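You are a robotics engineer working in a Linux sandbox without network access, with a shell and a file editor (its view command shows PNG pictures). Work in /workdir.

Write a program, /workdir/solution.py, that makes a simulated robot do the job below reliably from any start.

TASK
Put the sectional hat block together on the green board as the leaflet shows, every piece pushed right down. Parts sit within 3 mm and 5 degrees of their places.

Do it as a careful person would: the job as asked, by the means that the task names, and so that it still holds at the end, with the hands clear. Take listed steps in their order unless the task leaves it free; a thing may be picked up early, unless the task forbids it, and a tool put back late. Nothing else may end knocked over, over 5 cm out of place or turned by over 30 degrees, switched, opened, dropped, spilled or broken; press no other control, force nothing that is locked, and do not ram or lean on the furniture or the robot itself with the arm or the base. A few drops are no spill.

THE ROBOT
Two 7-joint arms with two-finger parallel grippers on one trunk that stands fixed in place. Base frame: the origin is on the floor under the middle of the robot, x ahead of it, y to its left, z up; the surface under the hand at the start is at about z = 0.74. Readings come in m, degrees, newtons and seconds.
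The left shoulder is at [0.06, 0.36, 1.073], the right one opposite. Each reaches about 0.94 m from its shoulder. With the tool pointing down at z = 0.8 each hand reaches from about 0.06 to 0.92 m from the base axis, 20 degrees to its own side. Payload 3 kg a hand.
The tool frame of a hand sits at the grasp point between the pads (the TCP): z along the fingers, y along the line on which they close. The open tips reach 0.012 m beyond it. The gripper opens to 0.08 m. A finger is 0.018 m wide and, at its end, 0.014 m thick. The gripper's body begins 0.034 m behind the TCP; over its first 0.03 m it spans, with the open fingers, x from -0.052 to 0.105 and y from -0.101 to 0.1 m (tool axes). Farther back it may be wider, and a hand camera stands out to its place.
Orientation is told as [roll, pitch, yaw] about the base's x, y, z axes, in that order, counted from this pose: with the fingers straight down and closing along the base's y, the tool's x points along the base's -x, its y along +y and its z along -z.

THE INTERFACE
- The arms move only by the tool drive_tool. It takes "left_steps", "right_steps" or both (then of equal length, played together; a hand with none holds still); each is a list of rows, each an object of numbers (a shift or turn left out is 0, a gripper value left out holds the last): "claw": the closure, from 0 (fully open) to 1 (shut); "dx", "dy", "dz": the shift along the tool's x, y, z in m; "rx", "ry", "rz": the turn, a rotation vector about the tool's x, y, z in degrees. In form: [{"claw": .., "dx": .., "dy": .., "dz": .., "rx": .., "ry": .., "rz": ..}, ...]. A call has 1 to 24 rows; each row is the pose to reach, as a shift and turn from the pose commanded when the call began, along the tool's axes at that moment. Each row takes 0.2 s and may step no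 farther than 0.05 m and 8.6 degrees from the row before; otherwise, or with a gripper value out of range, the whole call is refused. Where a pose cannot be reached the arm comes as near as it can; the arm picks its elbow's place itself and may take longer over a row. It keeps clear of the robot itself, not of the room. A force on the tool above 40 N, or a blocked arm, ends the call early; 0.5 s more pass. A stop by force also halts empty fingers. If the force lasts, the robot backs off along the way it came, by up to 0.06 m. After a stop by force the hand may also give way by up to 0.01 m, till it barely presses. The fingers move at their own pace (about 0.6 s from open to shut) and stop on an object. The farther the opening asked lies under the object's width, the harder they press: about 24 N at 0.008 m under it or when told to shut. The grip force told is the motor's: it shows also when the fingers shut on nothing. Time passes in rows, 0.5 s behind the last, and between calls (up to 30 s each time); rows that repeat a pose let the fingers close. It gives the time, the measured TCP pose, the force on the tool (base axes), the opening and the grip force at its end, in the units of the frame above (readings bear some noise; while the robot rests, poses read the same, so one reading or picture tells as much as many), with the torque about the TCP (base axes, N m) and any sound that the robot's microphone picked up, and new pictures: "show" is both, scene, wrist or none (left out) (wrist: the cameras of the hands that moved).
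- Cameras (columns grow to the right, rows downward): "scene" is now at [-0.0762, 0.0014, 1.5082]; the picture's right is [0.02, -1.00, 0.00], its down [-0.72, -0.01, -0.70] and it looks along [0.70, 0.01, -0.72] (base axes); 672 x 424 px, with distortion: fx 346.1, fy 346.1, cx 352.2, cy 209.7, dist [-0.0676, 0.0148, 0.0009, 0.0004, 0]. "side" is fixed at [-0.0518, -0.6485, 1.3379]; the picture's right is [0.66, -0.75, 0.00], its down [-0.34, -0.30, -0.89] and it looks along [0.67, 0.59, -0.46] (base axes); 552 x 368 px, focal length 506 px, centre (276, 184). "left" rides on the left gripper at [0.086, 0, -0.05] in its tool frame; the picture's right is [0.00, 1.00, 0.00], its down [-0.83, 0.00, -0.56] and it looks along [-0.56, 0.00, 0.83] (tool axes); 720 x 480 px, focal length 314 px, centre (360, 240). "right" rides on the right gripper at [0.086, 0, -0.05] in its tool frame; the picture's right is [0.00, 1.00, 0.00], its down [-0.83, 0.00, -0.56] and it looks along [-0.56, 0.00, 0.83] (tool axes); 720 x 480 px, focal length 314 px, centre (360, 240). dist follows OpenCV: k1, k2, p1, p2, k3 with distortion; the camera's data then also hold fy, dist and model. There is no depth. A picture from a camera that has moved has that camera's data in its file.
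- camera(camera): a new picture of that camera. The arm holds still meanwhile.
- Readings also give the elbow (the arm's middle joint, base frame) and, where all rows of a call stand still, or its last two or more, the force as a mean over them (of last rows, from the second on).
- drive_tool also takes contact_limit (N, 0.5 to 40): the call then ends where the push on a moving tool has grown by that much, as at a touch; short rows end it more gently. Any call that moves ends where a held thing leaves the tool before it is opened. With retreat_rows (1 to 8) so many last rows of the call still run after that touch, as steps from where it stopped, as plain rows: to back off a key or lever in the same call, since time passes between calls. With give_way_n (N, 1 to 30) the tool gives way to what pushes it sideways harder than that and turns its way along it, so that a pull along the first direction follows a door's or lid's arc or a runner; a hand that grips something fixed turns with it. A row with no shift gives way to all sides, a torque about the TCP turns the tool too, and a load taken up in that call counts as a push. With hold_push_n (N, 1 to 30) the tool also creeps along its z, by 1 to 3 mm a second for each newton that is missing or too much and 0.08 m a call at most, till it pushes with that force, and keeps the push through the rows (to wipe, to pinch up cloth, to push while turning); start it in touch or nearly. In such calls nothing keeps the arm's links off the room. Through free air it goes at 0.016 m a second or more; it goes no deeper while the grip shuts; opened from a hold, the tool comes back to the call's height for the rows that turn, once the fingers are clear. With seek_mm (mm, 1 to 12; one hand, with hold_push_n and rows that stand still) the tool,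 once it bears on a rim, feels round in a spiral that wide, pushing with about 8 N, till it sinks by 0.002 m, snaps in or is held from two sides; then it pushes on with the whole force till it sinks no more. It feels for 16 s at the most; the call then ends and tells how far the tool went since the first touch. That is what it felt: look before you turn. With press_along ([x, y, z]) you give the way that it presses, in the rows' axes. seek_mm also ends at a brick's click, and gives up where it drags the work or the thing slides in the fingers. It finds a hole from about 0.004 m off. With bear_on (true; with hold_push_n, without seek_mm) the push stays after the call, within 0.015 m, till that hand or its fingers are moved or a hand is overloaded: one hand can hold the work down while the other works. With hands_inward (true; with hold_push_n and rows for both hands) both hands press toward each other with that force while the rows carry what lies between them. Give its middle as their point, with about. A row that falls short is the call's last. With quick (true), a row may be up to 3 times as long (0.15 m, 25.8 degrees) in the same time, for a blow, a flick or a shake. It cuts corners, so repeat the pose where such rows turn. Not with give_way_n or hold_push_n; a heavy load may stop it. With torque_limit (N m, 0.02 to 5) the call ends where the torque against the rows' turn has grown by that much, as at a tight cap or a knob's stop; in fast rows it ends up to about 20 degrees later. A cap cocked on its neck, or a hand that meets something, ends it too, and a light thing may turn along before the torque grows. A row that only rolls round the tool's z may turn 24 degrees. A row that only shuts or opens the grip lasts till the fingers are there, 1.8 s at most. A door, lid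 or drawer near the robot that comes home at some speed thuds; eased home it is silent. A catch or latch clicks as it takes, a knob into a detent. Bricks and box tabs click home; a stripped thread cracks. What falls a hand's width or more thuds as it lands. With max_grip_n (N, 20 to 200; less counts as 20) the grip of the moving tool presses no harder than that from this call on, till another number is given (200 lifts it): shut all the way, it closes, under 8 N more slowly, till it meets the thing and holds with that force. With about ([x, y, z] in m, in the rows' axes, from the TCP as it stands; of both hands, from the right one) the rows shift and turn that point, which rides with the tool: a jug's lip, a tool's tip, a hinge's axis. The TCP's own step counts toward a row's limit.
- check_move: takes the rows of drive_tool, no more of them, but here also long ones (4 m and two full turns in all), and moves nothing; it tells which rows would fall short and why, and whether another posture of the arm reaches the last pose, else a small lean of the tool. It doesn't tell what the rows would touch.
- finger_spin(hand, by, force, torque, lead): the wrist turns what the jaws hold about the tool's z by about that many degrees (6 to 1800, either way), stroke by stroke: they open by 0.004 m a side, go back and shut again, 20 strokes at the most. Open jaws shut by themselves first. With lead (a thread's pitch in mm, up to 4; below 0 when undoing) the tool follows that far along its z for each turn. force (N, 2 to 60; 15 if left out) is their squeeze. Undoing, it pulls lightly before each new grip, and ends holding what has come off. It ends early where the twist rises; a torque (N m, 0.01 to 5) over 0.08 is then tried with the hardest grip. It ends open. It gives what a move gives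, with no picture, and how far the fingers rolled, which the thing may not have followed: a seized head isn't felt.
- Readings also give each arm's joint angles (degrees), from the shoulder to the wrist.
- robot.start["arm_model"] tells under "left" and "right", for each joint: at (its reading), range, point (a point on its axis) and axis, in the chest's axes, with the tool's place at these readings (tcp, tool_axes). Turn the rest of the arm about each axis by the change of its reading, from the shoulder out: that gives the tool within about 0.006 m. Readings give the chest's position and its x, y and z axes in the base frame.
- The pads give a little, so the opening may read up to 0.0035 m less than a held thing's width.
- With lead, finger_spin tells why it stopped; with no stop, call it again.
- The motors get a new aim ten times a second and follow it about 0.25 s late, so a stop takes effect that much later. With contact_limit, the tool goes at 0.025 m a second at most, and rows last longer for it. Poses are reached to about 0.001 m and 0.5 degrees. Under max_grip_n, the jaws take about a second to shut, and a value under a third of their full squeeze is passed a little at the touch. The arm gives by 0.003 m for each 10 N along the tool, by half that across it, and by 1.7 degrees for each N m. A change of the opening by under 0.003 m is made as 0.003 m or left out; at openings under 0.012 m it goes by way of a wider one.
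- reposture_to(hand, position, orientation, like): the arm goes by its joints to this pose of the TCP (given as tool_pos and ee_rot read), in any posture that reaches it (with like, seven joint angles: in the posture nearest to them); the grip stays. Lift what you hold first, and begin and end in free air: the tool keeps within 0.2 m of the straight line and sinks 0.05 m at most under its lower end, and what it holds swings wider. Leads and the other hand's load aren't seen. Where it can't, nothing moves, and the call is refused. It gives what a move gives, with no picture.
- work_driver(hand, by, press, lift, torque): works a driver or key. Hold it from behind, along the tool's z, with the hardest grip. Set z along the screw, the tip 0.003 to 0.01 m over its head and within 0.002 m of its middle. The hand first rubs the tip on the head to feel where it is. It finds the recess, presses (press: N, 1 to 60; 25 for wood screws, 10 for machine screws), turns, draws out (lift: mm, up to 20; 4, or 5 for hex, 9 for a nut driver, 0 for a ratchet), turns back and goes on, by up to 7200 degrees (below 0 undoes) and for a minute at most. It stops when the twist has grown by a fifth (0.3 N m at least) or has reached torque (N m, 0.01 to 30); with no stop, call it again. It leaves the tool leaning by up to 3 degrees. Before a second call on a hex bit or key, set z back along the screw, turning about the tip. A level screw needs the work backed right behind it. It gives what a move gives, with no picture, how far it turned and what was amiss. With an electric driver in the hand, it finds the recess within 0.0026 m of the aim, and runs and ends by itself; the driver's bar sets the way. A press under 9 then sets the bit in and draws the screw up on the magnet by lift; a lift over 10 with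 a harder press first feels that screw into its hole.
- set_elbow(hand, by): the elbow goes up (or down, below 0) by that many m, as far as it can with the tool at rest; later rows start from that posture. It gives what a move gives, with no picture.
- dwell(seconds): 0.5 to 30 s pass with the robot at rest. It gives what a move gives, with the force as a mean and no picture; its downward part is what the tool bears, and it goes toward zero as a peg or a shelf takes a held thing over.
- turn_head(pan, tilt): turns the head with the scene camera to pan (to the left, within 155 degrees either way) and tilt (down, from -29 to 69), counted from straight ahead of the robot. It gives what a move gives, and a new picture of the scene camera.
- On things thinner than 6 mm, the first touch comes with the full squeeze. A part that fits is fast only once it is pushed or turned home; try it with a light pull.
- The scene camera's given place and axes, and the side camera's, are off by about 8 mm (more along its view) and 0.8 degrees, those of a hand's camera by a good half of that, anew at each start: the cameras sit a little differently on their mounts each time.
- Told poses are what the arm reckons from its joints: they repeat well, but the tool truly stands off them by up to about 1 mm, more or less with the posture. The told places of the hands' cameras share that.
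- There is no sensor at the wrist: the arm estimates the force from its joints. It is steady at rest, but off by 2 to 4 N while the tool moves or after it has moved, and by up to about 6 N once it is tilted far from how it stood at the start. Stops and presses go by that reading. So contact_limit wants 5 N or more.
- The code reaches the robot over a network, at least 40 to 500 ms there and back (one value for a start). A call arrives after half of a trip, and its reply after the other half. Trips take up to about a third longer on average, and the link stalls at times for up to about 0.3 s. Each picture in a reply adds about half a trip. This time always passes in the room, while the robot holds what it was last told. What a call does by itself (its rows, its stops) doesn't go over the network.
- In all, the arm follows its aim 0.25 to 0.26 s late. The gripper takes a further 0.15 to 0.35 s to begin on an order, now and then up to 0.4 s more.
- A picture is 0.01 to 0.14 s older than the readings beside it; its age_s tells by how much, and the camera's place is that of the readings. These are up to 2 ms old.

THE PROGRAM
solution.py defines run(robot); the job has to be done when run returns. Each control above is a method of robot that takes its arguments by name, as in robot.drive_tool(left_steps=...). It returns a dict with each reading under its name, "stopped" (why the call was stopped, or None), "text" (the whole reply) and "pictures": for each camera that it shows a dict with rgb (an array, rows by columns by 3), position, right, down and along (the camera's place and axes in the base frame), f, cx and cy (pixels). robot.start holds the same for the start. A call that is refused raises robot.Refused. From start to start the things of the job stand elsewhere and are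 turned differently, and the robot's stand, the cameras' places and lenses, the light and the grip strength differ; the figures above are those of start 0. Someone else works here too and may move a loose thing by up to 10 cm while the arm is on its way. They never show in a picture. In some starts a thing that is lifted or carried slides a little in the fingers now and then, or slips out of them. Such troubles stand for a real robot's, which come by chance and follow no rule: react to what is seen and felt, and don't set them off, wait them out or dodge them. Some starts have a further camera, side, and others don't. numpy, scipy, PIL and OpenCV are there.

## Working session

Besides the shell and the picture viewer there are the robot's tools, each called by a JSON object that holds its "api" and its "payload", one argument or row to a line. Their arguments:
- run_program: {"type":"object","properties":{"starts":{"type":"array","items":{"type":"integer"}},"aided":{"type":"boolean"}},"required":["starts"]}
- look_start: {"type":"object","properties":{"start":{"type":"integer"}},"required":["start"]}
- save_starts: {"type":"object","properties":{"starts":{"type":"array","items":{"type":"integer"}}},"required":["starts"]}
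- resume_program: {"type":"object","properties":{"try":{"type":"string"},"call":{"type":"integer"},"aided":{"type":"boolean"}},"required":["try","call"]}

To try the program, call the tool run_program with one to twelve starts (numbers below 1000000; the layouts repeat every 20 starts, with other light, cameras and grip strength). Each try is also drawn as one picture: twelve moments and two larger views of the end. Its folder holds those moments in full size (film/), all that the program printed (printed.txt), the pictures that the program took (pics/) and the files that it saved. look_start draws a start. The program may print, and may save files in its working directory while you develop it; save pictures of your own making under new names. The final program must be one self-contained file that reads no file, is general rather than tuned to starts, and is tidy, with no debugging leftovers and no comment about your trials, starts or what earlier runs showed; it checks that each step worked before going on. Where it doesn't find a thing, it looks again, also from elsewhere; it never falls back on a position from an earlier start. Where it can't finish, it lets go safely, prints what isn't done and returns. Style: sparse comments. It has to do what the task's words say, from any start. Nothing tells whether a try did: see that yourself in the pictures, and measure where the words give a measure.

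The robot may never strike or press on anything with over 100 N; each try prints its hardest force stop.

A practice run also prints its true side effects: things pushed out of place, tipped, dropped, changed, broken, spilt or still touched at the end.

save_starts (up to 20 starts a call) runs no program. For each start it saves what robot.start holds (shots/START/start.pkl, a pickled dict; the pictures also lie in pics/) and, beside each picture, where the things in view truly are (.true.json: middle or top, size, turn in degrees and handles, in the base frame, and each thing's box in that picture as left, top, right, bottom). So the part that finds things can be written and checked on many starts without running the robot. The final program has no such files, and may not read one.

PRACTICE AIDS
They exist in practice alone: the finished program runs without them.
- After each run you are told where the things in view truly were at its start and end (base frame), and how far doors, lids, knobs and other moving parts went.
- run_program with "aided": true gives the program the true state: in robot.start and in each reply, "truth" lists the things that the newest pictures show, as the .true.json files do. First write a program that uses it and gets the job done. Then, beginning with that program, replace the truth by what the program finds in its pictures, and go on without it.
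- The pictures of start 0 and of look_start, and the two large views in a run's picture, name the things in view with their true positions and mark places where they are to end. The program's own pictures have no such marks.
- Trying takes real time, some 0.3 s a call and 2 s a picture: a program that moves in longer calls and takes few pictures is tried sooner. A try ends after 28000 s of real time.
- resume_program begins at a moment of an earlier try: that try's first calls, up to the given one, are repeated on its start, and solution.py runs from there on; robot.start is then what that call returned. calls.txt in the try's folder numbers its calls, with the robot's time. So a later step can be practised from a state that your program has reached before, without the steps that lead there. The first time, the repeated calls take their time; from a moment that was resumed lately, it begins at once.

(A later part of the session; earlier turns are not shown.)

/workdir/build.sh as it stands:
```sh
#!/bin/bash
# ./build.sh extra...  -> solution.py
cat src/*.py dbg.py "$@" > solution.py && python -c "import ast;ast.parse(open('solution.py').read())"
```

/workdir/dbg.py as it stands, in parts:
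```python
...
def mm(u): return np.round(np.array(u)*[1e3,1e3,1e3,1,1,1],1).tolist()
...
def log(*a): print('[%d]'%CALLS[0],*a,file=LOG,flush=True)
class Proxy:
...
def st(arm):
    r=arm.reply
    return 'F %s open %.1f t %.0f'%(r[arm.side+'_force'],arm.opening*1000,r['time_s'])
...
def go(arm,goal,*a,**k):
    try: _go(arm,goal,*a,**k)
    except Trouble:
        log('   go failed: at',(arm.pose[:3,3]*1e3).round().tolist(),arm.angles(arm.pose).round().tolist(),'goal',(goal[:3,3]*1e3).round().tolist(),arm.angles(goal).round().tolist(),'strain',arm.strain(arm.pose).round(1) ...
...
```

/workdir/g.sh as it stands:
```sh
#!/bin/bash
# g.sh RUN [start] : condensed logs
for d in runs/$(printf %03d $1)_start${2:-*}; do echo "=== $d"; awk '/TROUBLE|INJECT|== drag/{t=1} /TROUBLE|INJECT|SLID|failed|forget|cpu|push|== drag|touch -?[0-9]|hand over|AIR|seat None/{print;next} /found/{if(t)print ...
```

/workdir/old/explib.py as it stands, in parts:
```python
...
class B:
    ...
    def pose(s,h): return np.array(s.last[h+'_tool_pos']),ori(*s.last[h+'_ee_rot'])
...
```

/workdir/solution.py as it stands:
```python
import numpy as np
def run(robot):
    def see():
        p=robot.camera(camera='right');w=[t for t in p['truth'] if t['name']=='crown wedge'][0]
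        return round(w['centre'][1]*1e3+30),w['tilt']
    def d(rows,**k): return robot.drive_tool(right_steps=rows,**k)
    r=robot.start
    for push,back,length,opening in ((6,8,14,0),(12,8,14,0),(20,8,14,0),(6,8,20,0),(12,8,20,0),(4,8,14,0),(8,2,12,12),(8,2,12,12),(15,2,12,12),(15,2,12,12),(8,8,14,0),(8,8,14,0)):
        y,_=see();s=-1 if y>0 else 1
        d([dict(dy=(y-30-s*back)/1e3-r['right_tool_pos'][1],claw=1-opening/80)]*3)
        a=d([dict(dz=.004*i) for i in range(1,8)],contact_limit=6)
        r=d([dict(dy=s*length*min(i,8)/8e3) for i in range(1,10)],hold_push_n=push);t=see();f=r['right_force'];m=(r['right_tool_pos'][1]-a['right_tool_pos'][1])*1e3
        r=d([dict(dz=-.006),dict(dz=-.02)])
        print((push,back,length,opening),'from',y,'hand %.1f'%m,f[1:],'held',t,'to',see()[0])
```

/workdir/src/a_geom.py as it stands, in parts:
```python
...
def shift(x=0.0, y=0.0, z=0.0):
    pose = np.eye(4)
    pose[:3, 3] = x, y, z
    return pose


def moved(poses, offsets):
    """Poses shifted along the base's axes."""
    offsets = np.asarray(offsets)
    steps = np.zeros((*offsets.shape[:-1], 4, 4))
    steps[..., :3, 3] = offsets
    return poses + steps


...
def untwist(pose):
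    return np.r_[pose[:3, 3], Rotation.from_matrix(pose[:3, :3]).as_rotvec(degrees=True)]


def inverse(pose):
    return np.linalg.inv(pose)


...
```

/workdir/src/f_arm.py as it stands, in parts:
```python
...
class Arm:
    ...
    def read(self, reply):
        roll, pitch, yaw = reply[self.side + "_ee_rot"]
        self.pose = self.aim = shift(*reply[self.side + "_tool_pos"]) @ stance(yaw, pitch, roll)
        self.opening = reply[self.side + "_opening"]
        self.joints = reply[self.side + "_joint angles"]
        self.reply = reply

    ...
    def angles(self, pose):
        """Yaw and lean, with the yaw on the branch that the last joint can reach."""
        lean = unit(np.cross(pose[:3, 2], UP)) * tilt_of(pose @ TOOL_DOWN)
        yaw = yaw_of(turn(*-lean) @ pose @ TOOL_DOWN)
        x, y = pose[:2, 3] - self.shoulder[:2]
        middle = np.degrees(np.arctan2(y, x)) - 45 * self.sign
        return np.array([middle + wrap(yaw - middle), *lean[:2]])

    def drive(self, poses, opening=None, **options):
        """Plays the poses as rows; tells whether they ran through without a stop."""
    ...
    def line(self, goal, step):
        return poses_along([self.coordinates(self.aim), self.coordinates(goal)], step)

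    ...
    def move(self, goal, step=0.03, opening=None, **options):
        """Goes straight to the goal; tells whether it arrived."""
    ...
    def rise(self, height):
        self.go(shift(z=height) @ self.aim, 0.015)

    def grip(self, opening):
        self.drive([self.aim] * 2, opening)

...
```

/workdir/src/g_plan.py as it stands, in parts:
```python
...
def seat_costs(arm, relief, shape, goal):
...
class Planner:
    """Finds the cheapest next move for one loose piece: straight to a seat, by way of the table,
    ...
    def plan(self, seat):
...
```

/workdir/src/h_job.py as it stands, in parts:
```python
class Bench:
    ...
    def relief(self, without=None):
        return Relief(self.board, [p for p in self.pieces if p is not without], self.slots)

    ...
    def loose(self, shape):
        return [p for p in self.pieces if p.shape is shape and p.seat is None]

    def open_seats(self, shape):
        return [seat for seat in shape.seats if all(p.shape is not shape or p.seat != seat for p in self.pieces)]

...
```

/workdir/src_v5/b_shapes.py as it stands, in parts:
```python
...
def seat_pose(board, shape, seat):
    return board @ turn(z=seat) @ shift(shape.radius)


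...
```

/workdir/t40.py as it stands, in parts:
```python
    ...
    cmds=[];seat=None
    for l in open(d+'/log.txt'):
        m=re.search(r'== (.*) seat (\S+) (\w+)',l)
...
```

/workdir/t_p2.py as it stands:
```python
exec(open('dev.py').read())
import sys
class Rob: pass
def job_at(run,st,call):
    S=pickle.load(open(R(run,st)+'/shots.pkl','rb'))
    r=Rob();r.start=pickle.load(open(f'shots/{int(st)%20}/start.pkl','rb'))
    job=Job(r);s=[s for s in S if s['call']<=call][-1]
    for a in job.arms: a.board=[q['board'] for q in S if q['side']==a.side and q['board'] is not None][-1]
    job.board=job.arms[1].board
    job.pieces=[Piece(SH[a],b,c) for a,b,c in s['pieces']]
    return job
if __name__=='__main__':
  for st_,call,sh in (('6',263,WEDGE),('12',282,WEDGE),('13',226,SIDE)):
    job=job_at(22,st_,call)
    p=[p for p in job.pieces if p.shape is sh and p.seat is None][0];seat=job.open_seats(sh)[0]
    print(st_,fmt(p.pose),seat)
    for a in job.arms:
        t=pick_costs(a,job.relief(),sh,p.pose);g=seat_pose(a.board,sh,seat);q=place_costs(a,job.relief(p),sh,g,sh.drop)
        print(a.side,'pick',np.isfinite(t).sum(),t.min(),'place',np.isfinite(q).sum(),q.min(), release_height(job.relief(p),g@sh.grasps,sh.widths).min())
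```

```bash
cd /workdir && grep -B3 "dragged" runs/0[23]*/log.txt | grep -v "^--" | grep -v "as much as was asked" | grep -E "touch|dragged|40 N" | sed -e 's/runs\///; s/\/log.txt//; s/the force on the tool passed its limit at//' | cut -c1-130 | tail -90
```

```text
024_start1-[50]   touch 0.2 F [-1.0, -0.4, -0.2] open 0.0 t 110
024_start1:[51]   dragged [-10.8, 37.3, -1.0, 0.3, -0.0, -0.2] F [0.4, 1.5, 3.9] open 0.0 t 114
024_start1-[57]   touch 0.3 F [0.5, 1.1, 0.2] open 0.0 t 125
024_start1:[58]   dragged [19.2, 32.6, -0.3, 0.2, 0.1, 0.3] F [2.6, 2.5, 4.7] open 0.0 t 128
024_start1-[64]   touch 0.6 F [0.8, 1.4, -0.2] open 0.0 t 139
024_start1:[65]   dragged [19.5, 33.6, -0.7, 0.2, -0.3, -0.1] F [1.2, 2.0, 3.8] open 0.0 t 142
024_start1-[71]   touch 0.5 F [0.3, 0.1, 0.3] open 0.0 t 152
024_start1:[72]   dragged [-28.6, 27.8, -0.1, 0.2, 0.2, -0.1] F [1.7, 0.2, 4.0] open 0.0 t 156
024_start1-[78]   touch 0.3 F [0.8, 0.4, 0.0] open 0.0 t 166
024_start1:[79]   dragged [-19.3, 33.5, -0.1, 0.0, 0.0, 0.2] F [2.6, -0.3, 5.8] open 0.0 t 170
024_start1-[86]   touch 0.4 F [-0.3, 0.5, -0.2] open 0.0 t 186
024_start1:[87]   dragged [38.1, -0.4, -0.3, 0.0, -0.2, 0.2] F [2.9, -0.2, 5.2] open 0.0 t 189
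024_start1-[93]   touch 0.4 F [-0.3, 0.2, -0.1] open 0.0 t 200
024_start1:[94]   dragged [37.8, -0.2, -0.4, 0.0, -0.2, 0.1] F [2.6, 0.3, 5.1] open 0.0 t 203
026_start0-[388]   touch -12.7 F [0.1, -1.0, 5.9] open 0.0 t 696
026_start0:[389]   dragged [49.0, -86.9, 32.3, 0.1, 0.0, 0.3] F [1.9, -1.4, 2.5] open 0.0 t 701
026_start3-[367]   touch 0.1 F [-2.7, 0.3, 1.2] open 0.0 t 705
026_start3:[368]   dragged [25.7, -95.7, 3.0, -0.2, 0.0, -0.1] F [-1.6, 0.7, 2.2] open 0.0 t 710
026_start7-[547]   touch -2.0 F [-1.2, 1.6, 1.3] open 0.0 t 1100
026_start7:[548]   dragged [1.1, -100.2, 2.9, -0.1, -0.4, -0.3] F [-1.5, 1.9, 8.0] open 0.0 t 1105
026_start7-[567]   touch -4.5 F [-1.8, -1.9, 2.4] open 0.0 t 1157
026_start7:[568]   dragged [26.7, -15.5, 13.2, -0.0, -0.1, -0.2] F [0.7, -0.2, 0.1] open 0.0 t 1160
026_start8-[356]   touch 1.9 F [0.0, -1.2, 2.3] open 0.0 t 657
026_start8:[357]   dragged [95.7, 26.5, -11.2, 0.2, -0.3, 0.0] F [1.1, 0.1, 7.2] open 0.0 t 662
026_start8-[372]   touch 0.7 F [0.8, 0.4, 1.3] open 0.0 t 705
026_start8:[373]   dragged [86.1, 50.0, 7.3, -0.0, -0.1, -0.0] F [0.7, -0.3, 0.6] open 0.0 t 711
030_start59-[661]   touch 0.7 F [0.8, -1.3, -0.6] open 0.0 t 1529
030_start59:[662]   dragged [25.4, 94.5, -0.6, 0.4, -0.3, 0.1] F [0.6, -3.6, 4.7] open 0.0 t 1535
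032_start110-[409]   touch -5.3 F [-0.4, -0.3, -0.5] open 0.0 t 862
032_start110:[410]   dragged [49.0, 84.0, 5.3, 0.4, -0.2, 0.0] F [3.6, -6.9, 6.5] open 0.0 t 868
032_start110-[444]   touch 1.0 F [0.3, -0.6, 2.8] open 0.0 t 975
032_start110-[445]    stop: stopped in row 5 (right hand):  40 N (the readings are from after the stop); the commanded pose is now
032_start110:[445]   dragged [6.1, 10.1, -1.0, 0.1, -0.1, 0.0] F [1.1, -0.4, 1.3] open 10.0 t 977
032_start110-[460]    stop: stopped in row 11 (right hand):  40 N (the readings are from after the stop); the commanded pose is no
032_start110-[460]   touch 0.8 F [0.8, -1.1, 1.4] open 0.1 t 1037
032_start110-[461]    stop: stopped in row 10 (right hand):  40 N (the readings are from after the stop); the commanded pose is no
032_start110:[461]   dragged [-27.0, 14.8, -0.8, -0.2, 0.2, 0.2] F [-0.8, -0.7, 1.1] open 0.0 t 1040
032_start110-[479]   touch 0.9 F [1.0, 0.5, 0.0] open 0.0 t 1099
032_start110:[480]   dragged [0.2, 58.9, -0.9, 0.2, -0.1, 0.0] F [0.9, -2.0, 5.5] open 0.0 t 1102
032_start110-[500]   touch 0.9 F [0.8, 1.0, 0.5] open 0.0 t 1165
032_start110:[501]   dragged [14.6, 25.0, -0.8, -0.1, -0.1, -0.0] F [1.2, 0.9, 5.7] open 0.0 t 1168
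032_start110-[522]   touch 0.6 F [1.9, 0.6, 0.3] open 0.0 t 1231
032_start110:[523]   dragged [-7.6, 27.1, -0.8, 0.2, 0.1, -0.0] F [0.4, -2.7, 6.0] open 0.0 t 1234
032_start110-[543]   touch 0.8 F [0.9, -0.2, 1.3] open 0.0 t 1299
032_start110:[544]   dragged [29.2, -0.9, -0.7, 0.1, -0.1, 0.3] F [1.0, -0.2, 6.2] open 0.0 t 1302
032_start110-[565]   touch 0.7 F [-0.2, -0.9, -0.3] open 0.0 t 1370
032_start110:[566]   dragged [-29.1, 6.5, -0.7, 0.1, 0.0, 0.0] F [-1.8, -0.6, 5.6] open 0.0 t 1372
032_start110-[588]   touch 0.7 F [-0.5, 0.4, -1.3] open 0.0 t 1441
032_start110:[589]   dragged [56.7, 15.1, -0.8, 0.0, 0.0, -0.0] F [1.7, -1.0, 3.3] open 0.0 t 1445
032_start110-[612]   touch 0.7 F [0.9, -0.1, -0.6] open 0.0 t 1510
032_start110-[613]    stop: stopped in row 11 (left hand):  40 N (the readings are from after the stop); the commanded pose is now
032_start110:[613]   dragged [-32.5, -18.5, -0.6, 0.0, 0.1, -0.0] F [1.8, -1.7, 1.4] open 0.0 t 1514
032_start110-[635]   touch 0.5 F [0.1, -0.6, 0.5] open 0.0 t 1574
032_start110-[636]    stop: stopped in row 7 (left hand):  40 N (the readings are from after the stop); the commanded pose is now 
032_start110:[636]   dragged [-17.3, -10.2, -0.5, -0.0, 0.1, 0.0] F [1.1, -0.4, 1.9] open 0.0 t 1577
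032_start110-[657]   touch 0.6 F [1.2, 0.0, 0.7] open 0.0 t 1635
032_start110:[658]   dragged [18.7, -22.0, -0.4, 0.0, 0.0, 0.0] F [1.5, 2.6, 7.6] open 0.1 t 1638
032_start111-[363]   touch 0.6 F [0.5, 0.5, 1.0] open 0.0 t 661
032_start111:[364]   dragged [98.2, -27.5, 8.3, -0.1, -0.3, -0.0] F [1.1, 0.6, -0.5] open 0.0 t 666
032_start114-[392]   touch 0.2 F [-1.7, 0.9, 0.5] open 0.0 t 703
032_start114-[393]    stop: stopped in row 5 (left hand):  40 N (the readings are from after the stop); the commanded pose is now 
032_start114:[393]   dragged [2.7, 9.5, -1.1, 0.1, -0.0, -0.2] F [-3.8, -0.6, 0.0] open 5.4 t 705
032_start116-[187]   touch -0.0 F [-0.6, -0.5, -0.3] open 0.0 t 387
032_start116-[188]    stop: stopped in row 5 (right hand):  40 N (the readings are from after the stop); the commanded pose is now
032_start116:[188]   dragged [4.4, 8.9, -0.2, 0.0, 0.0, -0.1] F [-0.3, -0.7, 0.8] open 9.9 t 389
032_start116-[203]   touch 0.8 F [-0.2, -0.9, 0.1] open 0.0 t 424
032_start116-[204]    stop: stopped in row 17 (right hand):  40 N (the readings are from after the stop); the commanded pose is no
032_start116:[204]   dragged [-17.2, 65.1, -1.0, 0.1, 0.0, 0.1] F [-0.3, -1.8, -0.8] open 0.0 t 428
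032_start117-[403]   touch 0.7 F [2.2, 1.7, 2.4] open 0.0 t 744
032_start117:[404]   dragged [-29.0, -0.6, -0.6, -0.0, -0.1, -0.1] F [-2.0, 1.1, 8.7] open 0.0 t 746
032_start117-[422]   touch 0.9 F [1.5, 2.2, 4.1] open 0.0 t 804
032_start117:[423]   dragged [-15.2, 26.3, -0.8, 0.1, -0.1, 0.0] F [1.8, 0.6, 5.5] open 0.0 t 806
```

```bash
cd /workdir && ls runs/032_start110 | head -20; grep -i -h "hardest\|force stop" -r runs/03[0-2]*/*.txt | cut -c1-200 | sort | uniq -c | head -20; grep -n "^44[3-6] \|^46[01] " runs/032_start110/calls.txt | cut -c1-600; grep "^44[2-6] \|^4[56][0-9] " runs/032_start110/joints.txt | head -20
```

```text
calls.txt
film
film.png
joints.txt
log.txt
pics
printed.txt
shots.pkl
solution.py
443:443 972.4 s drive_tool
444:444 975.3 s drive_tool
445:445 977.1 s drive_tool
446:446 979.0 s drive_tool
460:460 1037.1 s drive_tool
461:461 1039.8 s drive_tool
442 set_e r [431, -322, 787] [0, 0, -30] [-12, 13, 12, 159, -20, 9, 50] el [212, -373, 1362]
443 drive r [432, -323, 787] [0, 0, -30] [-11, 13, 12, 159, -20, 9, 50] el [212, -373, 1362]
444 drive r [431, -323, 758] [0, 0, -30] [-5, 20, 5, 157, -25, 4, 54] el [244, -369, 1343]
445 drive r [431, -312, 758] [0, 0, -30] [-3, 20, 5, 156, -24, 4, 56] el [244, -363, 1343]
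446 drive r [431, -312, 798] [0, 0, -30] [-11, 11, 15, 159, -16, 10, 49] el [200, -367, 1368]
450 drive r [493, -187, 968] [0, 25, 30] [-3, 9, 27, 122, -6, 75, -3] el [183, -330, 1374]
452 drive r [419, -151, 967] [0, 25, 100] [5, -9, 33, 143, -21, 58, -50] el [76, -313, 1396]
454 drive r [379, -208, 973] [0, 20, 165] [18, -33, 11, 171, -16, 28, -123] el [-44, -378, 1382]
456 drive r [408, -309, 960] [0, -20, 75] [14, -27, -12, 166, 23, 36, -90] el [-7, -395, 1391]
458 drive r [432, -320, 787] [0, 0, 75] [19, 13, -9, 159, 16, 9, -81] el [208, -323, 1362]
459 drive r [432, -320, 787] [0, 0, 75] [20, 13, -10, 159, 15, 9, -80] el [207, -322, 1362]
460 drive r [432, -319, 758] [0, 0, 75] [15, 20, -4, 157, 18, 4, -82] el [239, -318, 1343]
461 drive r [424, -289, 758] [0, 0, 75] [20, 19, -4, 157, 19, 4, -78] el [234, -304, 1344]
462 drive r [424, -289, 798] [0, 0, 75] [27, 10, -13, 160, 12, 10, -72] el [190, -314, 1369]
463 drive r [424, -290, 870] [0, 0, 75] [28, -6, -18, 162, -5, 24, -60] el [114, -361, 1395]
464 drive r [427, -273, 979] [0, 10, -45] [16, -19, -6, 153, 8, 52, 50] el [38, -375, 1398]
466 drive r [478, -224, 968] [0, 25, 30] [23, 4, -3, 128, -4, 74, -8] el [156, -325, 1383]
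468 drive r [403, -189, 968] [0, 25, 100] [30, -13, 5, 150, -26, 58, -48] el [62, -350, 1399]
```

```bash
cd /workdir && python -c "
import pickle
s=pickle.load(open('shots/0/start.pkl','rb'))
for side in ('left','right'): print(s['arm_model'][side]['range'], s['arm_model'][side]['at'])
"; grep -h "^61[23] \|^63[56] \|^48[0] \|^50[1] \|^52[3] \|^544 \|^566 \|^589 \|^658 " runs/032_start110/joints.txt; echo; grep -h "^39[23] " runs/032_start114/joints.txt; echo;  grep -h "^18[78] \|^20[34] " runs/032_start116/joints.txt; echo; grep -h "^40[34] \|^42[23] " runs/032_start117/joints.txt; grep -c "40 N" runs/03[0-7]*/log.txt | grep -v ":0"
```

```text
[[-164.0, 164.0], [-99.0, 99.0], [-164.0, 164.0], [6.0, 174.0], [-164.0, 164.0], [-33.0, 179.0], [-209.0, 119.0]] [11.12, 12.39, 4.05, 100.17, -0.93, 67.44, 15.41]
[[-164.0, 164.0], [-99.0, 99.0], [-164.0, 164.0], [6.0, 174.0], [-164.0, 164.0], [-33.0, 179.0], [-209.0, 119.0]] [1.65, -20.75, 1.08, 149.51, 0.52, 51.24, 2.33]
480 drive l [426, -233, 758] [0, 0, 0] [39, 54, 22, 88, -27, 43, 73] el [273, 144, 1194]
501 drive l [414, -207, 758] [0, 0, 0] [46, 48, 13, 96, -17, 37, 68] el [248, 139, 1223]
523 drive l [420, -180, 758] [0, 0, 0] [39, 47, 18, 101, -22, 35, 70] el [264, 161, 1233]
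544 drive l [393, -180, 758] [0, 0, 0] [43, 44, 15, 105, -20, 33, 70] el [247, 154, 1244]
566 drive l [420, -173, 758] [0, 0, 0] [41, 45, 15, 103, -20, 34, 68] el [258, 160, 1238]
589 drive l [365, -157, 758] [0, 0, 0] [56, 39, 3, 114, -4, 28, 62] el [203, 140, 1268]
612 drive l [364, -157, 758] [0, 0, 0] [50, 39, 9, 114, -12, 28, 68] el [219, 150, 1266]
613 drive l [395, -175, 758] [0, 0, 0] [49, 43, 9, 106, -12, 32, 65] el [231, 144, 1249]
635 drive l [392, -174, 758] [0, 0, 0] [39, 44, 19, 106, -25, 34, 74] el [259, 165, 1244]
636 drive l [409, -184, 758] [0, 0, 0] [39, 47, 19, 102, -24, 36, 72] el [264, 161, 1233]
658 drive l [390, -205, 758] [0, 0, 0] [44, 47, 17, 100, -21, 36, 73] el [250, 146, 1230]

392 drive l [568, -16, 845] [0, 0, 0] [18, 34, 20, 108, -17, 41, 48] el [280, 260, 1292]
393 drive l [565, -7, 846] [0, 0, 0] [17, 32, 20, 110, -16, 40, 47] el [277, 265, 1298]

187 drive r [527, -392, 827] [0, 0, 1] [8, 15, -11, 143, 7, 23, -10] el [219, -353, 1358]
188 drive r [523, -383, 828] [0, 0, 1] [9, 14, -11, 144, 7, 22, -9] el [216, -351, 1360]
203 drive r [531, -389, 827] [0, 0, 60] [19, 16, -20, 142, 14, 23, -74] el [222, -335, 1356]
204 drive r [483, -341, 828] [0, 0, 60] [25, 10, -20, 152, 11, 19, -65] el [192, -331, 1370]

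403 drive l [433, -27, 758] [0, 0, 0] [32, 33, 12, 127, -17, 22, 59] el [254, 217, 1294]
404 drive l [462, -28, 758] [0, 0, 0] [31, 35, 12, 123, -17, 24, 56] el [265, 219, 1285]
422 drive l [460, -30, 758] [0, 0, 0] [33, 35, 10, 123, -15, 23, 54] el [261, 214, 1286]
423 drive l [475, -3, 758] [0, 0, 0] [30, 34, 10, 124, -14, 22, 51] el [266, 226, 1289]
runs/032_start110/log.txt:5
runs/032_start114/log.txt:1
runs/032_start116/log.txt:2
```

```bash
cd /workdir && cat > e8.py <<'E'
def run(robot):
    robot.start['pictures']={s:dict(rgb=np.zeros((2,2,3)),right=[1,0,0],down=[0,1,0],along=[0,0,1],position=[0,0,0],f=1,cx=1,cy=1) for s in ('left','right')}
    a=Arm(Proxy(robot),'right')
    tool=moved(a.pose,[0,0,-0.03]);k=1
    for mode in 'ABCD'*4:
        a.go(moved(tool,[0,0,0.03]))
        a.grip(0.014 if mode=='C' else 0)
        a.move(shift(z=-0.015)@tool,0.004,contact_limit=6)
        s1=str(a.stopped)[:70];z=a.pose[2,3]-tool[2,3];f=st(a)
        off=np.array([0.0,0.04*k,0]);k=-k
        if mode=='D': a.drive(a.line(moved(a.pose,off-[0,0,0.0015]),0.005))
        else: a.drive(a.line(moved(a.aim,off),0.005),0 if mode=='B' else None,hold_push_n=6,press_along=(-a.aim[2,:3]).tolist())
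        log(mode,'touch %.1f'%(z*1e3),'40 N' in s1,f,'| drag',mm(untwist(inverse(tool)@a.pose))[:3],st(a),a.reply['right_gripper_force'],str(a.stopped)[:70])
        tool[:2,3]=a.pose[:2,3]
        a.rise(0.03)
E
./build.sh e8.py
```

```text
(no output)
```

{"api": "resume_program", "payload": {
  "try": "032_start110",
  "call": 443
}}

```text
start 110: the program ran to its end; ended at 1131 s after 80 calls; force stops 4, the hardest at 40 N; side effects: none; picture: runs/038_start110/film.png
truly, at the start (base frame, m): long brim piece middle [0.648, 0.064, 0.752], turned 1.0 degrees; short brim piece middle [0.64, 0.15, 0.752], turned 90.0 degrees; crown end piece middle [0.533, -0.335, 0.777], turned -80.0 degrees; crown side piece middle [0.719, -0.349, 0.777], turned -103.0 degrees; sizing slip middle [0.502, -0.526, 0.782], turned -68.0 degrees; long brim piece middle [0.609, 0.243, 0.752], turned 2.0 degrees; short brim piece middle [0.586, 0.334, 0.752], turned -88.0 degrees; crown end piece middle [0.629, -0.427, 0.777], turned -86.0 degrees; crown side piece middle [0.68, -0.507, 0.777], turned -69.0 degrees; sizing slip middle [0.515, -0.559, 0.782], turned -68.0 degrees; crown wedge middle [0.716, -0.596, 0.777], turned 87.0 degrees; slip holder middle [0.509, -0.542, 0.751], turned -68.0 degrees
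truly, at the end (base frame, m): long brim piece middle [0.557, -0.13, 0.77], turned 90.0 degrees; short brim piece middle [0.643, -0.227, 0.77], turned -90.0 degrees; crown end piece middle [0.642, -0.188, 0.795], turned -90.0 degrees; crown side piece middle [0.689, -0.13, 0.795], turned -90.0 degrees; sizing slip middle [0.441, -0.313, 0.743], turned 9.0 degrees; long brim piece middle [0.727, -0.13, 0.77], turned -90.0 degrees; short brim piece middle [0.642, -0.033, 0.77], turned 90.0 degrees; crown end piece middle [0.642, -0.07, 0.795], turned 90.0 degrees; crown side piece middle [0.595, -0.13, 0.795], turned 90.0 degrees; sizing slip middle [0.515, -0.559, 0.782], turned -68.0 degrees; crown wedge middle [0.643, -0.131, 0.795], turned 90.0 degrees; slip holder middle [0.509, -0.542, 0.751], turned -68.0 degrees; red felt flower middle [0.555, 0.515, 0.746], turned -90.0 degrees; yellow felt flower middle [0.555, 0.43, 0.746], turned -67.0 degrees; pink felt flower middle [0.64, 0.515, 0.746], turned -44.0 degrees; blue felt flower middle [0.64, 0.43, 0.746], turned -21.0 degrees
```

```bash
cd /workdir && grep -E "\] [A-D] " runs/038_start110/log.txt | cut -c1-230; grep "text" runs/038_start110/log.txt | cut -c1-250 | sort | uniq -c | head -5
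```

```text
[4] A touch 0.7 False F [0.7, 0.3, 3.9] open 0.0 t 978 | drag [5.6, 8.8, -0.8] F [-0.5, 0.2, 2.1] open 10.0 t 979 0.1 stopped in row 5 (right hand): the force on the tool passed its limit 
[9] B touch 1.1 False F [-1.8, -0.9, 4.3] open 0.0 t 986 | drag [-20.2, -34.2, -0.9] F [-0.3, 2.2, 4.1] open 0.0 t 989 0.1 None
[14] C touch 0.9 False F [0.4, -0.1, 1.7] open 13.9 t 997 | drag [19.8, 34.4, -0.9] F [0.0, -3.0, 5.5] open 13.8 t 1000 0.1 None
[19] D touch 0.9 False F [0.5, -1.0, 3.0] open 0.0 t 1007 | drag [-20.4, -33.7, -0.8] F [0.4, 4.3, 7.2] open 0.0 t 1010 26.9 None
[24] A touch 0.8 False F [-1.1, -0.7, 3.1] open 0.0 t 1017 | drag [19.2, 34.4, -0.8] F [-1.1, -4.1, 7.0] open 0.0 t 1020 27.3 None
[29] B touch 0.9 False F [0.2, 0.0, 2.6] open 0.0 t 1027 | drag [-20.3, -34.5, -0.7] F [0.7, 2.6, 4.4] open 0.0 t 1030 26.7 None
[34] C touch 0.8 False F [0.0, -1.4, 2.6] open 13.9 t 1038 | drag [14.8, 24.4, -1.0] F [-0.3, -0.8, 1.3] open 13.9 t 1040 0.5 stopped in row 9 (right hand): the force on the tool passed its limit 
[39] D touch 1.0 False F [-0.2, -1.1, 2.9] open 0.0 t 1047 | drag [-20.3, -34.5, -1.0] F [-0.3, 2.9, 6.7] open 0.0 t 1050 27.2 None
[44] A touch 0.9 False F [-0.6, 0.2, 2.4] open 0.0 t 1058 | drag [19.9, 34.8, -1.0] F [0.2, -2.9, 4.7] open 0.0 t 1060 26.9 None
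[49] B touch 0.7 False F [-1.6, 0.1, 3.5] open 0.0 t 1068 | drag [-5.6, -9.8, -0.9] F [-0.9, 0.0, 1.1] open 0.0 t 1069 0.1 stopped in row 5 (right hand): the force on the tool passed its limit 
[54] C touch 0.8 False F [-0.2, -0.4, 2.0] open 13.9 t 1076 | drag [19.3, 34.6, -0.9] F [-0.6, -4.3, 6.7] open 13.7 t 1080 0.0 None
[59] D touch 1.1 False F [-0.3, -0.4, 2.9] open 0.0 t 1087 | drag [-19.7, -33.5, -0.9] F [0.3, 3.7, 7.5] open 0.0 t 1090 27.7 None
[64] A touch 0.8 False F [-1.0, -1.1, 1.9] open 0.0 t 1097 | drag [6.1, 10.7, -0.9] F [0.3, -1.0, 3.5] open 2.2 t 1099 0.0 stopped in row 5 (right hand): the force on the tool passed its limit 
[69] B touch 1.0 False F [-0.3, -0.9, 1.6] open 0.0 t 1106 | drag [-20.5, -34.3, -0.8] F [0.5, 3.0, 4.2] open 0.1 t 1109 0.7 None
[74] C touch 0.9 False F [-0.5, -0.2, 3.3] open 13.9 t 1116 | drag [19.5, 34.8, -0.9] F [0.8, -2.6, 4.4] open 13.9 t 1119 0.0 None
[79] D touch 0.9 False F [0.1, -1.2, 3.5] open 0.0 t 1126 | drag [-20.1, -33.8, -0.7] F [-0.5, 3.5, 7.3] open 0.0 t 1129 27.1 None
```

```bash
cd /workdir && W=200 ./g.sh 32 116; cat > t51.py <<'E'
exec(open('t_p2.py').read().split("if __name__")[0])
job=job_at(32,'116',182)
for p in job.pieces: print(p.shape.name,fmt(p.pose),p.seat)
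print(fmt(job.board))
sh=END
for p in job.loose(sh):
    pl=Planner(job.arms,job.board,job.relief(p),p)
    print(fmt(p.pose))
    for a in job.arms:
        t=pl.taking[a];print(a.side,np.isfinite(t).sum(1),t.min(1).round(1))
        k=np.argsort(t[0])[:4]
        for i in k:
            G=sh.grasps[i];print('  ',t[0][i].round(1),(G[:3,3]*1e3).round(),np.abs(G[:3,1]).argmax(),a.angles(p.pose@G).round(),sh.widths[i].round(4))
    for seat in job.open_seats(sh):
        for a in job.arms:
            c=seat_costs(a,job.relief(p),sh,seat_pose(a.board,sh,seat));print(seat,a.side,np.isfinite(c).sum(),c.min())
        t0=time.time();q=pl.plan(seat);print(q.cost,time.time()-t0)
E
python t51.py
```

```text
=== runs/032_start116
[184] == drag end right [-0.05   0.087  0.   ] 0.0 from (521.6 -381.3 740.4) yaw -89.9 tilt -0.0 -0.0
[187]   touch -0.0 F [-0.6, -0.5, -0.3] open 0.0 t 387
[200]   found end (522.0 -380.3 739.5) yaw -89.9 tilt 0.0 -0.0 0.8 none
[200] == drag end right [-0.071  0.071  0.   ] 0.0 from (522.0 -380.3 739.5) yaw -89.9 tilt 0.0 -0.0
[203]   touch 0.8 F [-0.2, -0.9, 0.1] open 0.0 t 424
[216]   found end (490.1 -347.2 739.8) yaw -93.3 tilt 0.0 -0.0 0.86 none
[390] cpu 52.697589817 seated 11
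long brim piece (676.8 -78.1 757.9) yaw 0.3 tilt 0.0 0.0 0
long brim piece (505.6 -80.1 757.8) yaw 179.8 tilt 0.0 0.0 180
short brim piece (591.2 -176.3 757.9) yaw -89.7 tilt 0.0 0.0 -90
short brim piece (592.0 17.3 757.8) yaw 89.8 tilt 0.0 0.0 90
crown end piece (521.6 -381.3 740.4) yaw -89.9 tilt -0.0 -0.0 None
crown end piece (489.9 -291.6 740.1) yaw -96.7 tilt 0.0 0.0 None
crown side piece (606.3 -494.1 740.1) yaw -19.7 tilt 0.0 0.0 None
crown side piece (670.3 -327.0 740.2) yaw -19.3 tilt 0.0 0.0 None
sizing slip (460.9 -441.3 745.2) yaw -87.5 tilt -0.0 -0.0 None
sizing slip (462.3 -477.1 745.1) yaw -87.5 tilt -0.0 0.0 None
crown wedge (433.0 -552.6 740.0) yaw 93.1 tilt -0.0 0.0 None
(590.7 -78.5 757.9) yaw 0.3 tilt 0.0 0.0
(521.6 -381.3 740.4) yaw -89.9 tilt -0.0 -0.0
left [0 0 0 0 0 0 0 0 0] [inf inf inf inf inf inf inf inf inf]
   inf [-0.  0. 20.] 0 [  0.  -0. 168.] 0.058
   inf [-0.  0. 20.] 0 [ -0.  -0. 174.] 0.058
   inf [-0.  0. 20.] 0 [  66.   98. -151.] 0.058
   inf [-0.  0. 20.] 0 [   0.    1. -174.] 0.058
right [0 0 0 0 0 0 0 0 0] [inf inf inf inf inf inf inf inf inf]
   inf [-0.  0. 20.] 0 [  0.  -0. 168.] 0.058
   inf [-0.  0. 20.] 0 [ -0.  -0. 174.] 0.058
   inf [-0.  0. 20.] 0 [  66.   98. -151.] 0.058
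   inf [-0.  0. 20.] 0 [   0.    1. -174.] 0.058
90 left 42 0.10936300530771141
90 right 42 0.10936300530771141
inf 0.15333843231201172
-90 left 42 0.10936300530771141
-90 right 42 0.10936300530771141
inf 0.03552722930908203
(489.9 -291.6 740.1) yaw -96.7 tilt 0.0 0.0
left [26 12  8 17 17 11 11  0  0] [ 0.4 10.4 10.4  7.3  7.3 13.7 13.7  inf  inf]
   0.4 [-0.  0. 62.] 0 [-7. -1. -6.] 0.058
   0.4 [-0.  0. 62.] 0 [-187.   -1.   -6.] 0.058
   0.6 [-0.  0. 62.] 0 [-187.   -1.  -12.] 0.058
   0.6 [-0.  0. 62.] 0 [ -7.  -1. -12.] 0.058
right [36 16  8 19 18 11 11  0  0] [ 0.4 10.4 10.4  7.3  7.3 13.7 13.7  inf  inf]
   0.4 [-0.  0. 62.] 0 [-7. -1. -6.] 0.058
   0.4 [-0.  0. 62.] 0 [173.  -1.  -6.] 0.058
   0.6 [-0.  0. 62.] 0 [173.  -1. -12.] 0.058
   0.6 [-0.  0. 62.] 0 [ -7.  -1. -12.] 0.058
90 left 42 0.10936300530771141
90 right 42 0.10936300530771141
0.854434342291615 0.001981496810913086
-90 left 42 0.10936300530771141
-90 right 42 0.10936300530771141
0.854434342291615 0.001997232437133789
```

```bash
cd /workdir && awk '/== short brim/{c++} c>=1' runs/032_start115/log.txt | awk '/== crown end/{exit} {print}' | grep -v "out of reach, appr" | cut -c1-190
```

```text
[116] == short brim piece seat 90 left cost 0.0 G [12, 0, 16] ax 0 tool [-9, 0, 0] skew 0  from (636.6 478.0 740.0) yaw 81.0 tilt 0.0 -0.0
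[119]   pre [0.0, 0.2, -0.1, 0.0, -0.0, 0.2] 0.77
[121]   pre [0.3, -0.4, -0.3, 0.0, -0.0, 0.2] 0.74
[126]   shut [-0.3, 0.1, -0.1, 0.1, -0.2, 0.3] 0.69 0.0414
[130]   held [-0.1, -0.1, 0.1, -0.1, 0.2, 0.1] 0.66 [-0.1, -0.1, 0.1, -0.1, 0.2, 0.1] 0.66 
[130]   board [0.3, -0.6, -0.1, -0.0, 0.0, -0.1] 0.52
[132]   down early 0.0 [-0.3, -0.4, -0.2, 0.1, -0.2, 0.2] F [1.1, -2.5, 1.9] open 41.4 t 271
[138]   press 0.3 F [-1.9, 1.2, 4.2] open 0.0 t 281
[141]   inspect [-1.1, -0.7, 0.0, 0.0, -0.0, -0.0] 0.68
[141] == short brim piece seat -90 left cost 3.6 G [11, 9, 22] ax 0 tool [-173, -3, 24] skew 0  from (740.6 300.4 739.9) yaw 90.1 tilt 0.0 0.0
[145]   pre [0.0, -0.4, -0.0, 0.0, -0.0, -0.0] 0.49
[147]   pre [0.1, -0.1, -0.4, 0.0, -0.0, 0.1] 0.29
[152]   shut [-0.5, 0.0, 0.2, 0.0, -0.0, -0.2] 0.18 0.04
[156]   held [-0.0, 0.0, -0.0, 0.2, -0.0, -0.1] 0.25 [7.1, 2.3, -5.1, -1.5, 4.3, 0.9] 0.35 SLID
[156]   board [-0.5, -0.4, -0.0, 0.0, -0.0, -0.0] 0.92
[158]   held [-0.1, -0.2, 0.3, 0.6, -0.4, 0.2] 0.37 [1.9, 1.2, -2.1, -2.1, 1.8, -0.4] 0.41 
[158]   board [0.1, -0.5, -0.0, 0.0, 0.0, 0.0] 0.93
[160]    stop: stopped in row 11 (left hand): the force on the tool changed by as much as was asked; the commanded pose now lies on the row's line, as far along as t
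[160]   down early 2.6 [1.0, 1.0, 23.0, 0.2, 0.2, 0.0] F [-0.2, -0.7, -0.3] open 40.0 t 322
[162]   held [-0.8, -0.5, 1.6, 1.2, 0.4, 1.6] 0.12 [1.5, 1.3, -2.6, -4.2, 3.6, -0.2] 0.42 SLID
[162]   board [-0.1, -0.5, -0.0, 0.0, 0.0, -0.0] 0.85
[164]   held [-0.1, -0.2, 0.4, 0.0, -0.2, 0.3] 0.39 [-0.7, -0.4, 1.2, 0.3, -0.3, 0.3] 0.41 
[164]   board [-0.1, -0.3, -0.0, 0.0, 0.0, -0.0] 0.88
[166]    stop: stopped in row 10 (left hand): the force on the tool changed by as much as was asked; the commanded pose now lies on the row's line, as far along as t
[166]   down early 6.5 [1.1, 0.5, 25.0, 0.1, -0.3, -0.0] F [-0.1, -0.7, -1.3] open 40.3 t 333
[167]    text: ['the left tool went since the first touch: [-0.0059, -0.0001, -0.0022]']
[167]   down early 6.5 [0.5, -5.0, 22.7, -0.3, 0.5, 0.1] F [-1.4, -1.4, 4.6] open 40.3 t 350
[170]   held [0.1, 0.1, -0.4, -0.4, -0.6, -0.0] 0.11 [0.7, -0.2, 0.2, 1.0, 3.3, 0.9] 0.49 SLID
[170]   board [0.3, -0.5, -0.0, 0.0, 0.0, 0.0] 0.89
[172]   held [-0.0, -0.1, -0.1, 0.5, -0.2, 0.0] 0.42 [-0.1, -0.5, 0.1, 1.0, -0.4, 0.5] 0.48 
[172]   board [-1.5, -0.4, -0.1, 0.0, -0.0, -0.1] 0.88
[174]    stop: stopped in row 10 (left hand): the force on the tool changed by as much as was asked; the commanded pose now lies on the row's line, as far along as t
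[174]   down early 11.8 [0.7, 0.6, 23.7, 0.1, 0.2, 0.0] F [-0.7, -0.3, 0.8] open 40.3 t 362
[175]    text: ['the left tool went since the first touch: [-0.0024, -0.0025, -0.002]']
[175]   down early 11.8 [3.8, -2.4, 21.8, -0.5, 0.6, 2.1] F [-2.4, 1.6, 6.9] open 40.3 t 379
[178]   held [-1.5, 0.5, -2.3, 1.3, -1.7, -0.9] 0.1 [1.0, -0.2, -1.0, 0.3, 1.8, 0.9] 0.52 SLID
[178]   board [0.2, -0.3, -0.1, 0.0, 0.0, 0.0] 0.93
[180]   held [-0.4, -0.1, -0.1, -0.1, -0.2, -0.1] 0.46 [-2.1, -0.7, 1.1, 0.3, -0.7, -0.4] 0.48 
[180]   board [0.2, -0.1, -0.1, 0.0, 0.0, 0.0] 0.86
[182]    stop: stopped in row 9 (left hand): the force on the tool changed by as much as was asked; the commanded pose now lies on the row's line, as far along as th
[182]   down early 15.3 [0.9, -0.4, 24.4, 0.2, 0.2, 0.1] F [0.3, 0.5, 0.7] open 40.3 t 390
[183]    text: ['the left tool went since the first touch: [-0.0021, -0.0063, -0.0011]']
[183]   down early 15.3 [7.0, -2.7, 23.6, -0.4, 0.3, 0.0] F [1.8, 2.2, 4.5] open 40.3 t 408
[184] TROUBLE the short brim piece did not go down 
[189]   held [-0.3, -0.0, 0.1, -0.1, 0.2, 0.1] 0.35 [-4.6, -0.9, 6.5, 1.8, 0.6, -0.8] 0.38 
[205]   found short brim piece (490.7 18.0 739.7) yaw 93.1 tilt -0.0 -0.0 0.76 none
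[205] == short brim piece seat -90 right cost 1.3 G [11, -10, 22] ax 0 tool [-3, 0, -6] skew 0  from (490.7 18.0 739.7) yaw 93.1 tilt -0.0 -0.0
[210]   pre [-2.3, 0.9, 0.0, -0.0, 0.0, -0.2] 0.8
[212]   pre [-2.2, 0.9, 0.0, -0.0, 0.0, -0.1] 0.75
[217]   shut [-1.3, -0.0, -0.3, -0.3, 0.4, 0.3] 0.66 0.04
[222]   held [0.0, -0.0, 0.0, 0.0, -0.1, 0.0] 0.4 [0.0, 0.0, 0.0, 0.1, -0.1, 0.0] 0.4 
[222]   board [1.0, -0.1, -0.3, -0.0, -0.0, -0.3] 0.51
[224]   down early 0.4 [-1.7, 1.0, 1.7, 0.3, -0.2, 0.5] F [4.0, 2.0, 2.0] open 40.0 t 499
[230]   press -0.4 F [-1.5, -2.1, 5.2] open 0.0 t 508
[233]   inspect [-0.8, 0.5, 0.0, -0.0, -0.0, -0.5] 0.7
```

```bash
cd /workdir && cat show.py; python show.py 32 115 o145 o147 o152 o156
```

```text
exec(open('/workdir/dev.py').read())
import sys
# show.py RUN START call... (prefix o for overlays, e.g. o120)
S=shots(R(int(sys.argv[1]),sys.argv[2]));ims=[]
for a in sys.argv[3:]:
    for s in S:
        if s['call']==int(a.lstrip('o')):
            v=load_view(0,s);it=[]
            if a[0]=='o':
                if s['load']: it.append((SH[s['load'][0]],v.tool@s['load'][1]))
                else: it+=[(SH[a],b) for a,b,c in s['pieces']]
            ims.append(draw(v,it,1.25 if len(sys.argv)<8 else .85))
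            if v.truth and s['load']:
                p=v.tool@s['load'][1];print(a,fmt(p),[(t['centre'],t['yaw'],t['tilt'],t['foot_top_z']) for t in v.truth if t['name']==s['load'][0] and np.linalg.norm(np.array(t['centre'])-p[:3,3])<.1])
mont(ims,'/workdir/tmp/m.png',2 if len(ims)<5 else 3,True,1)
```

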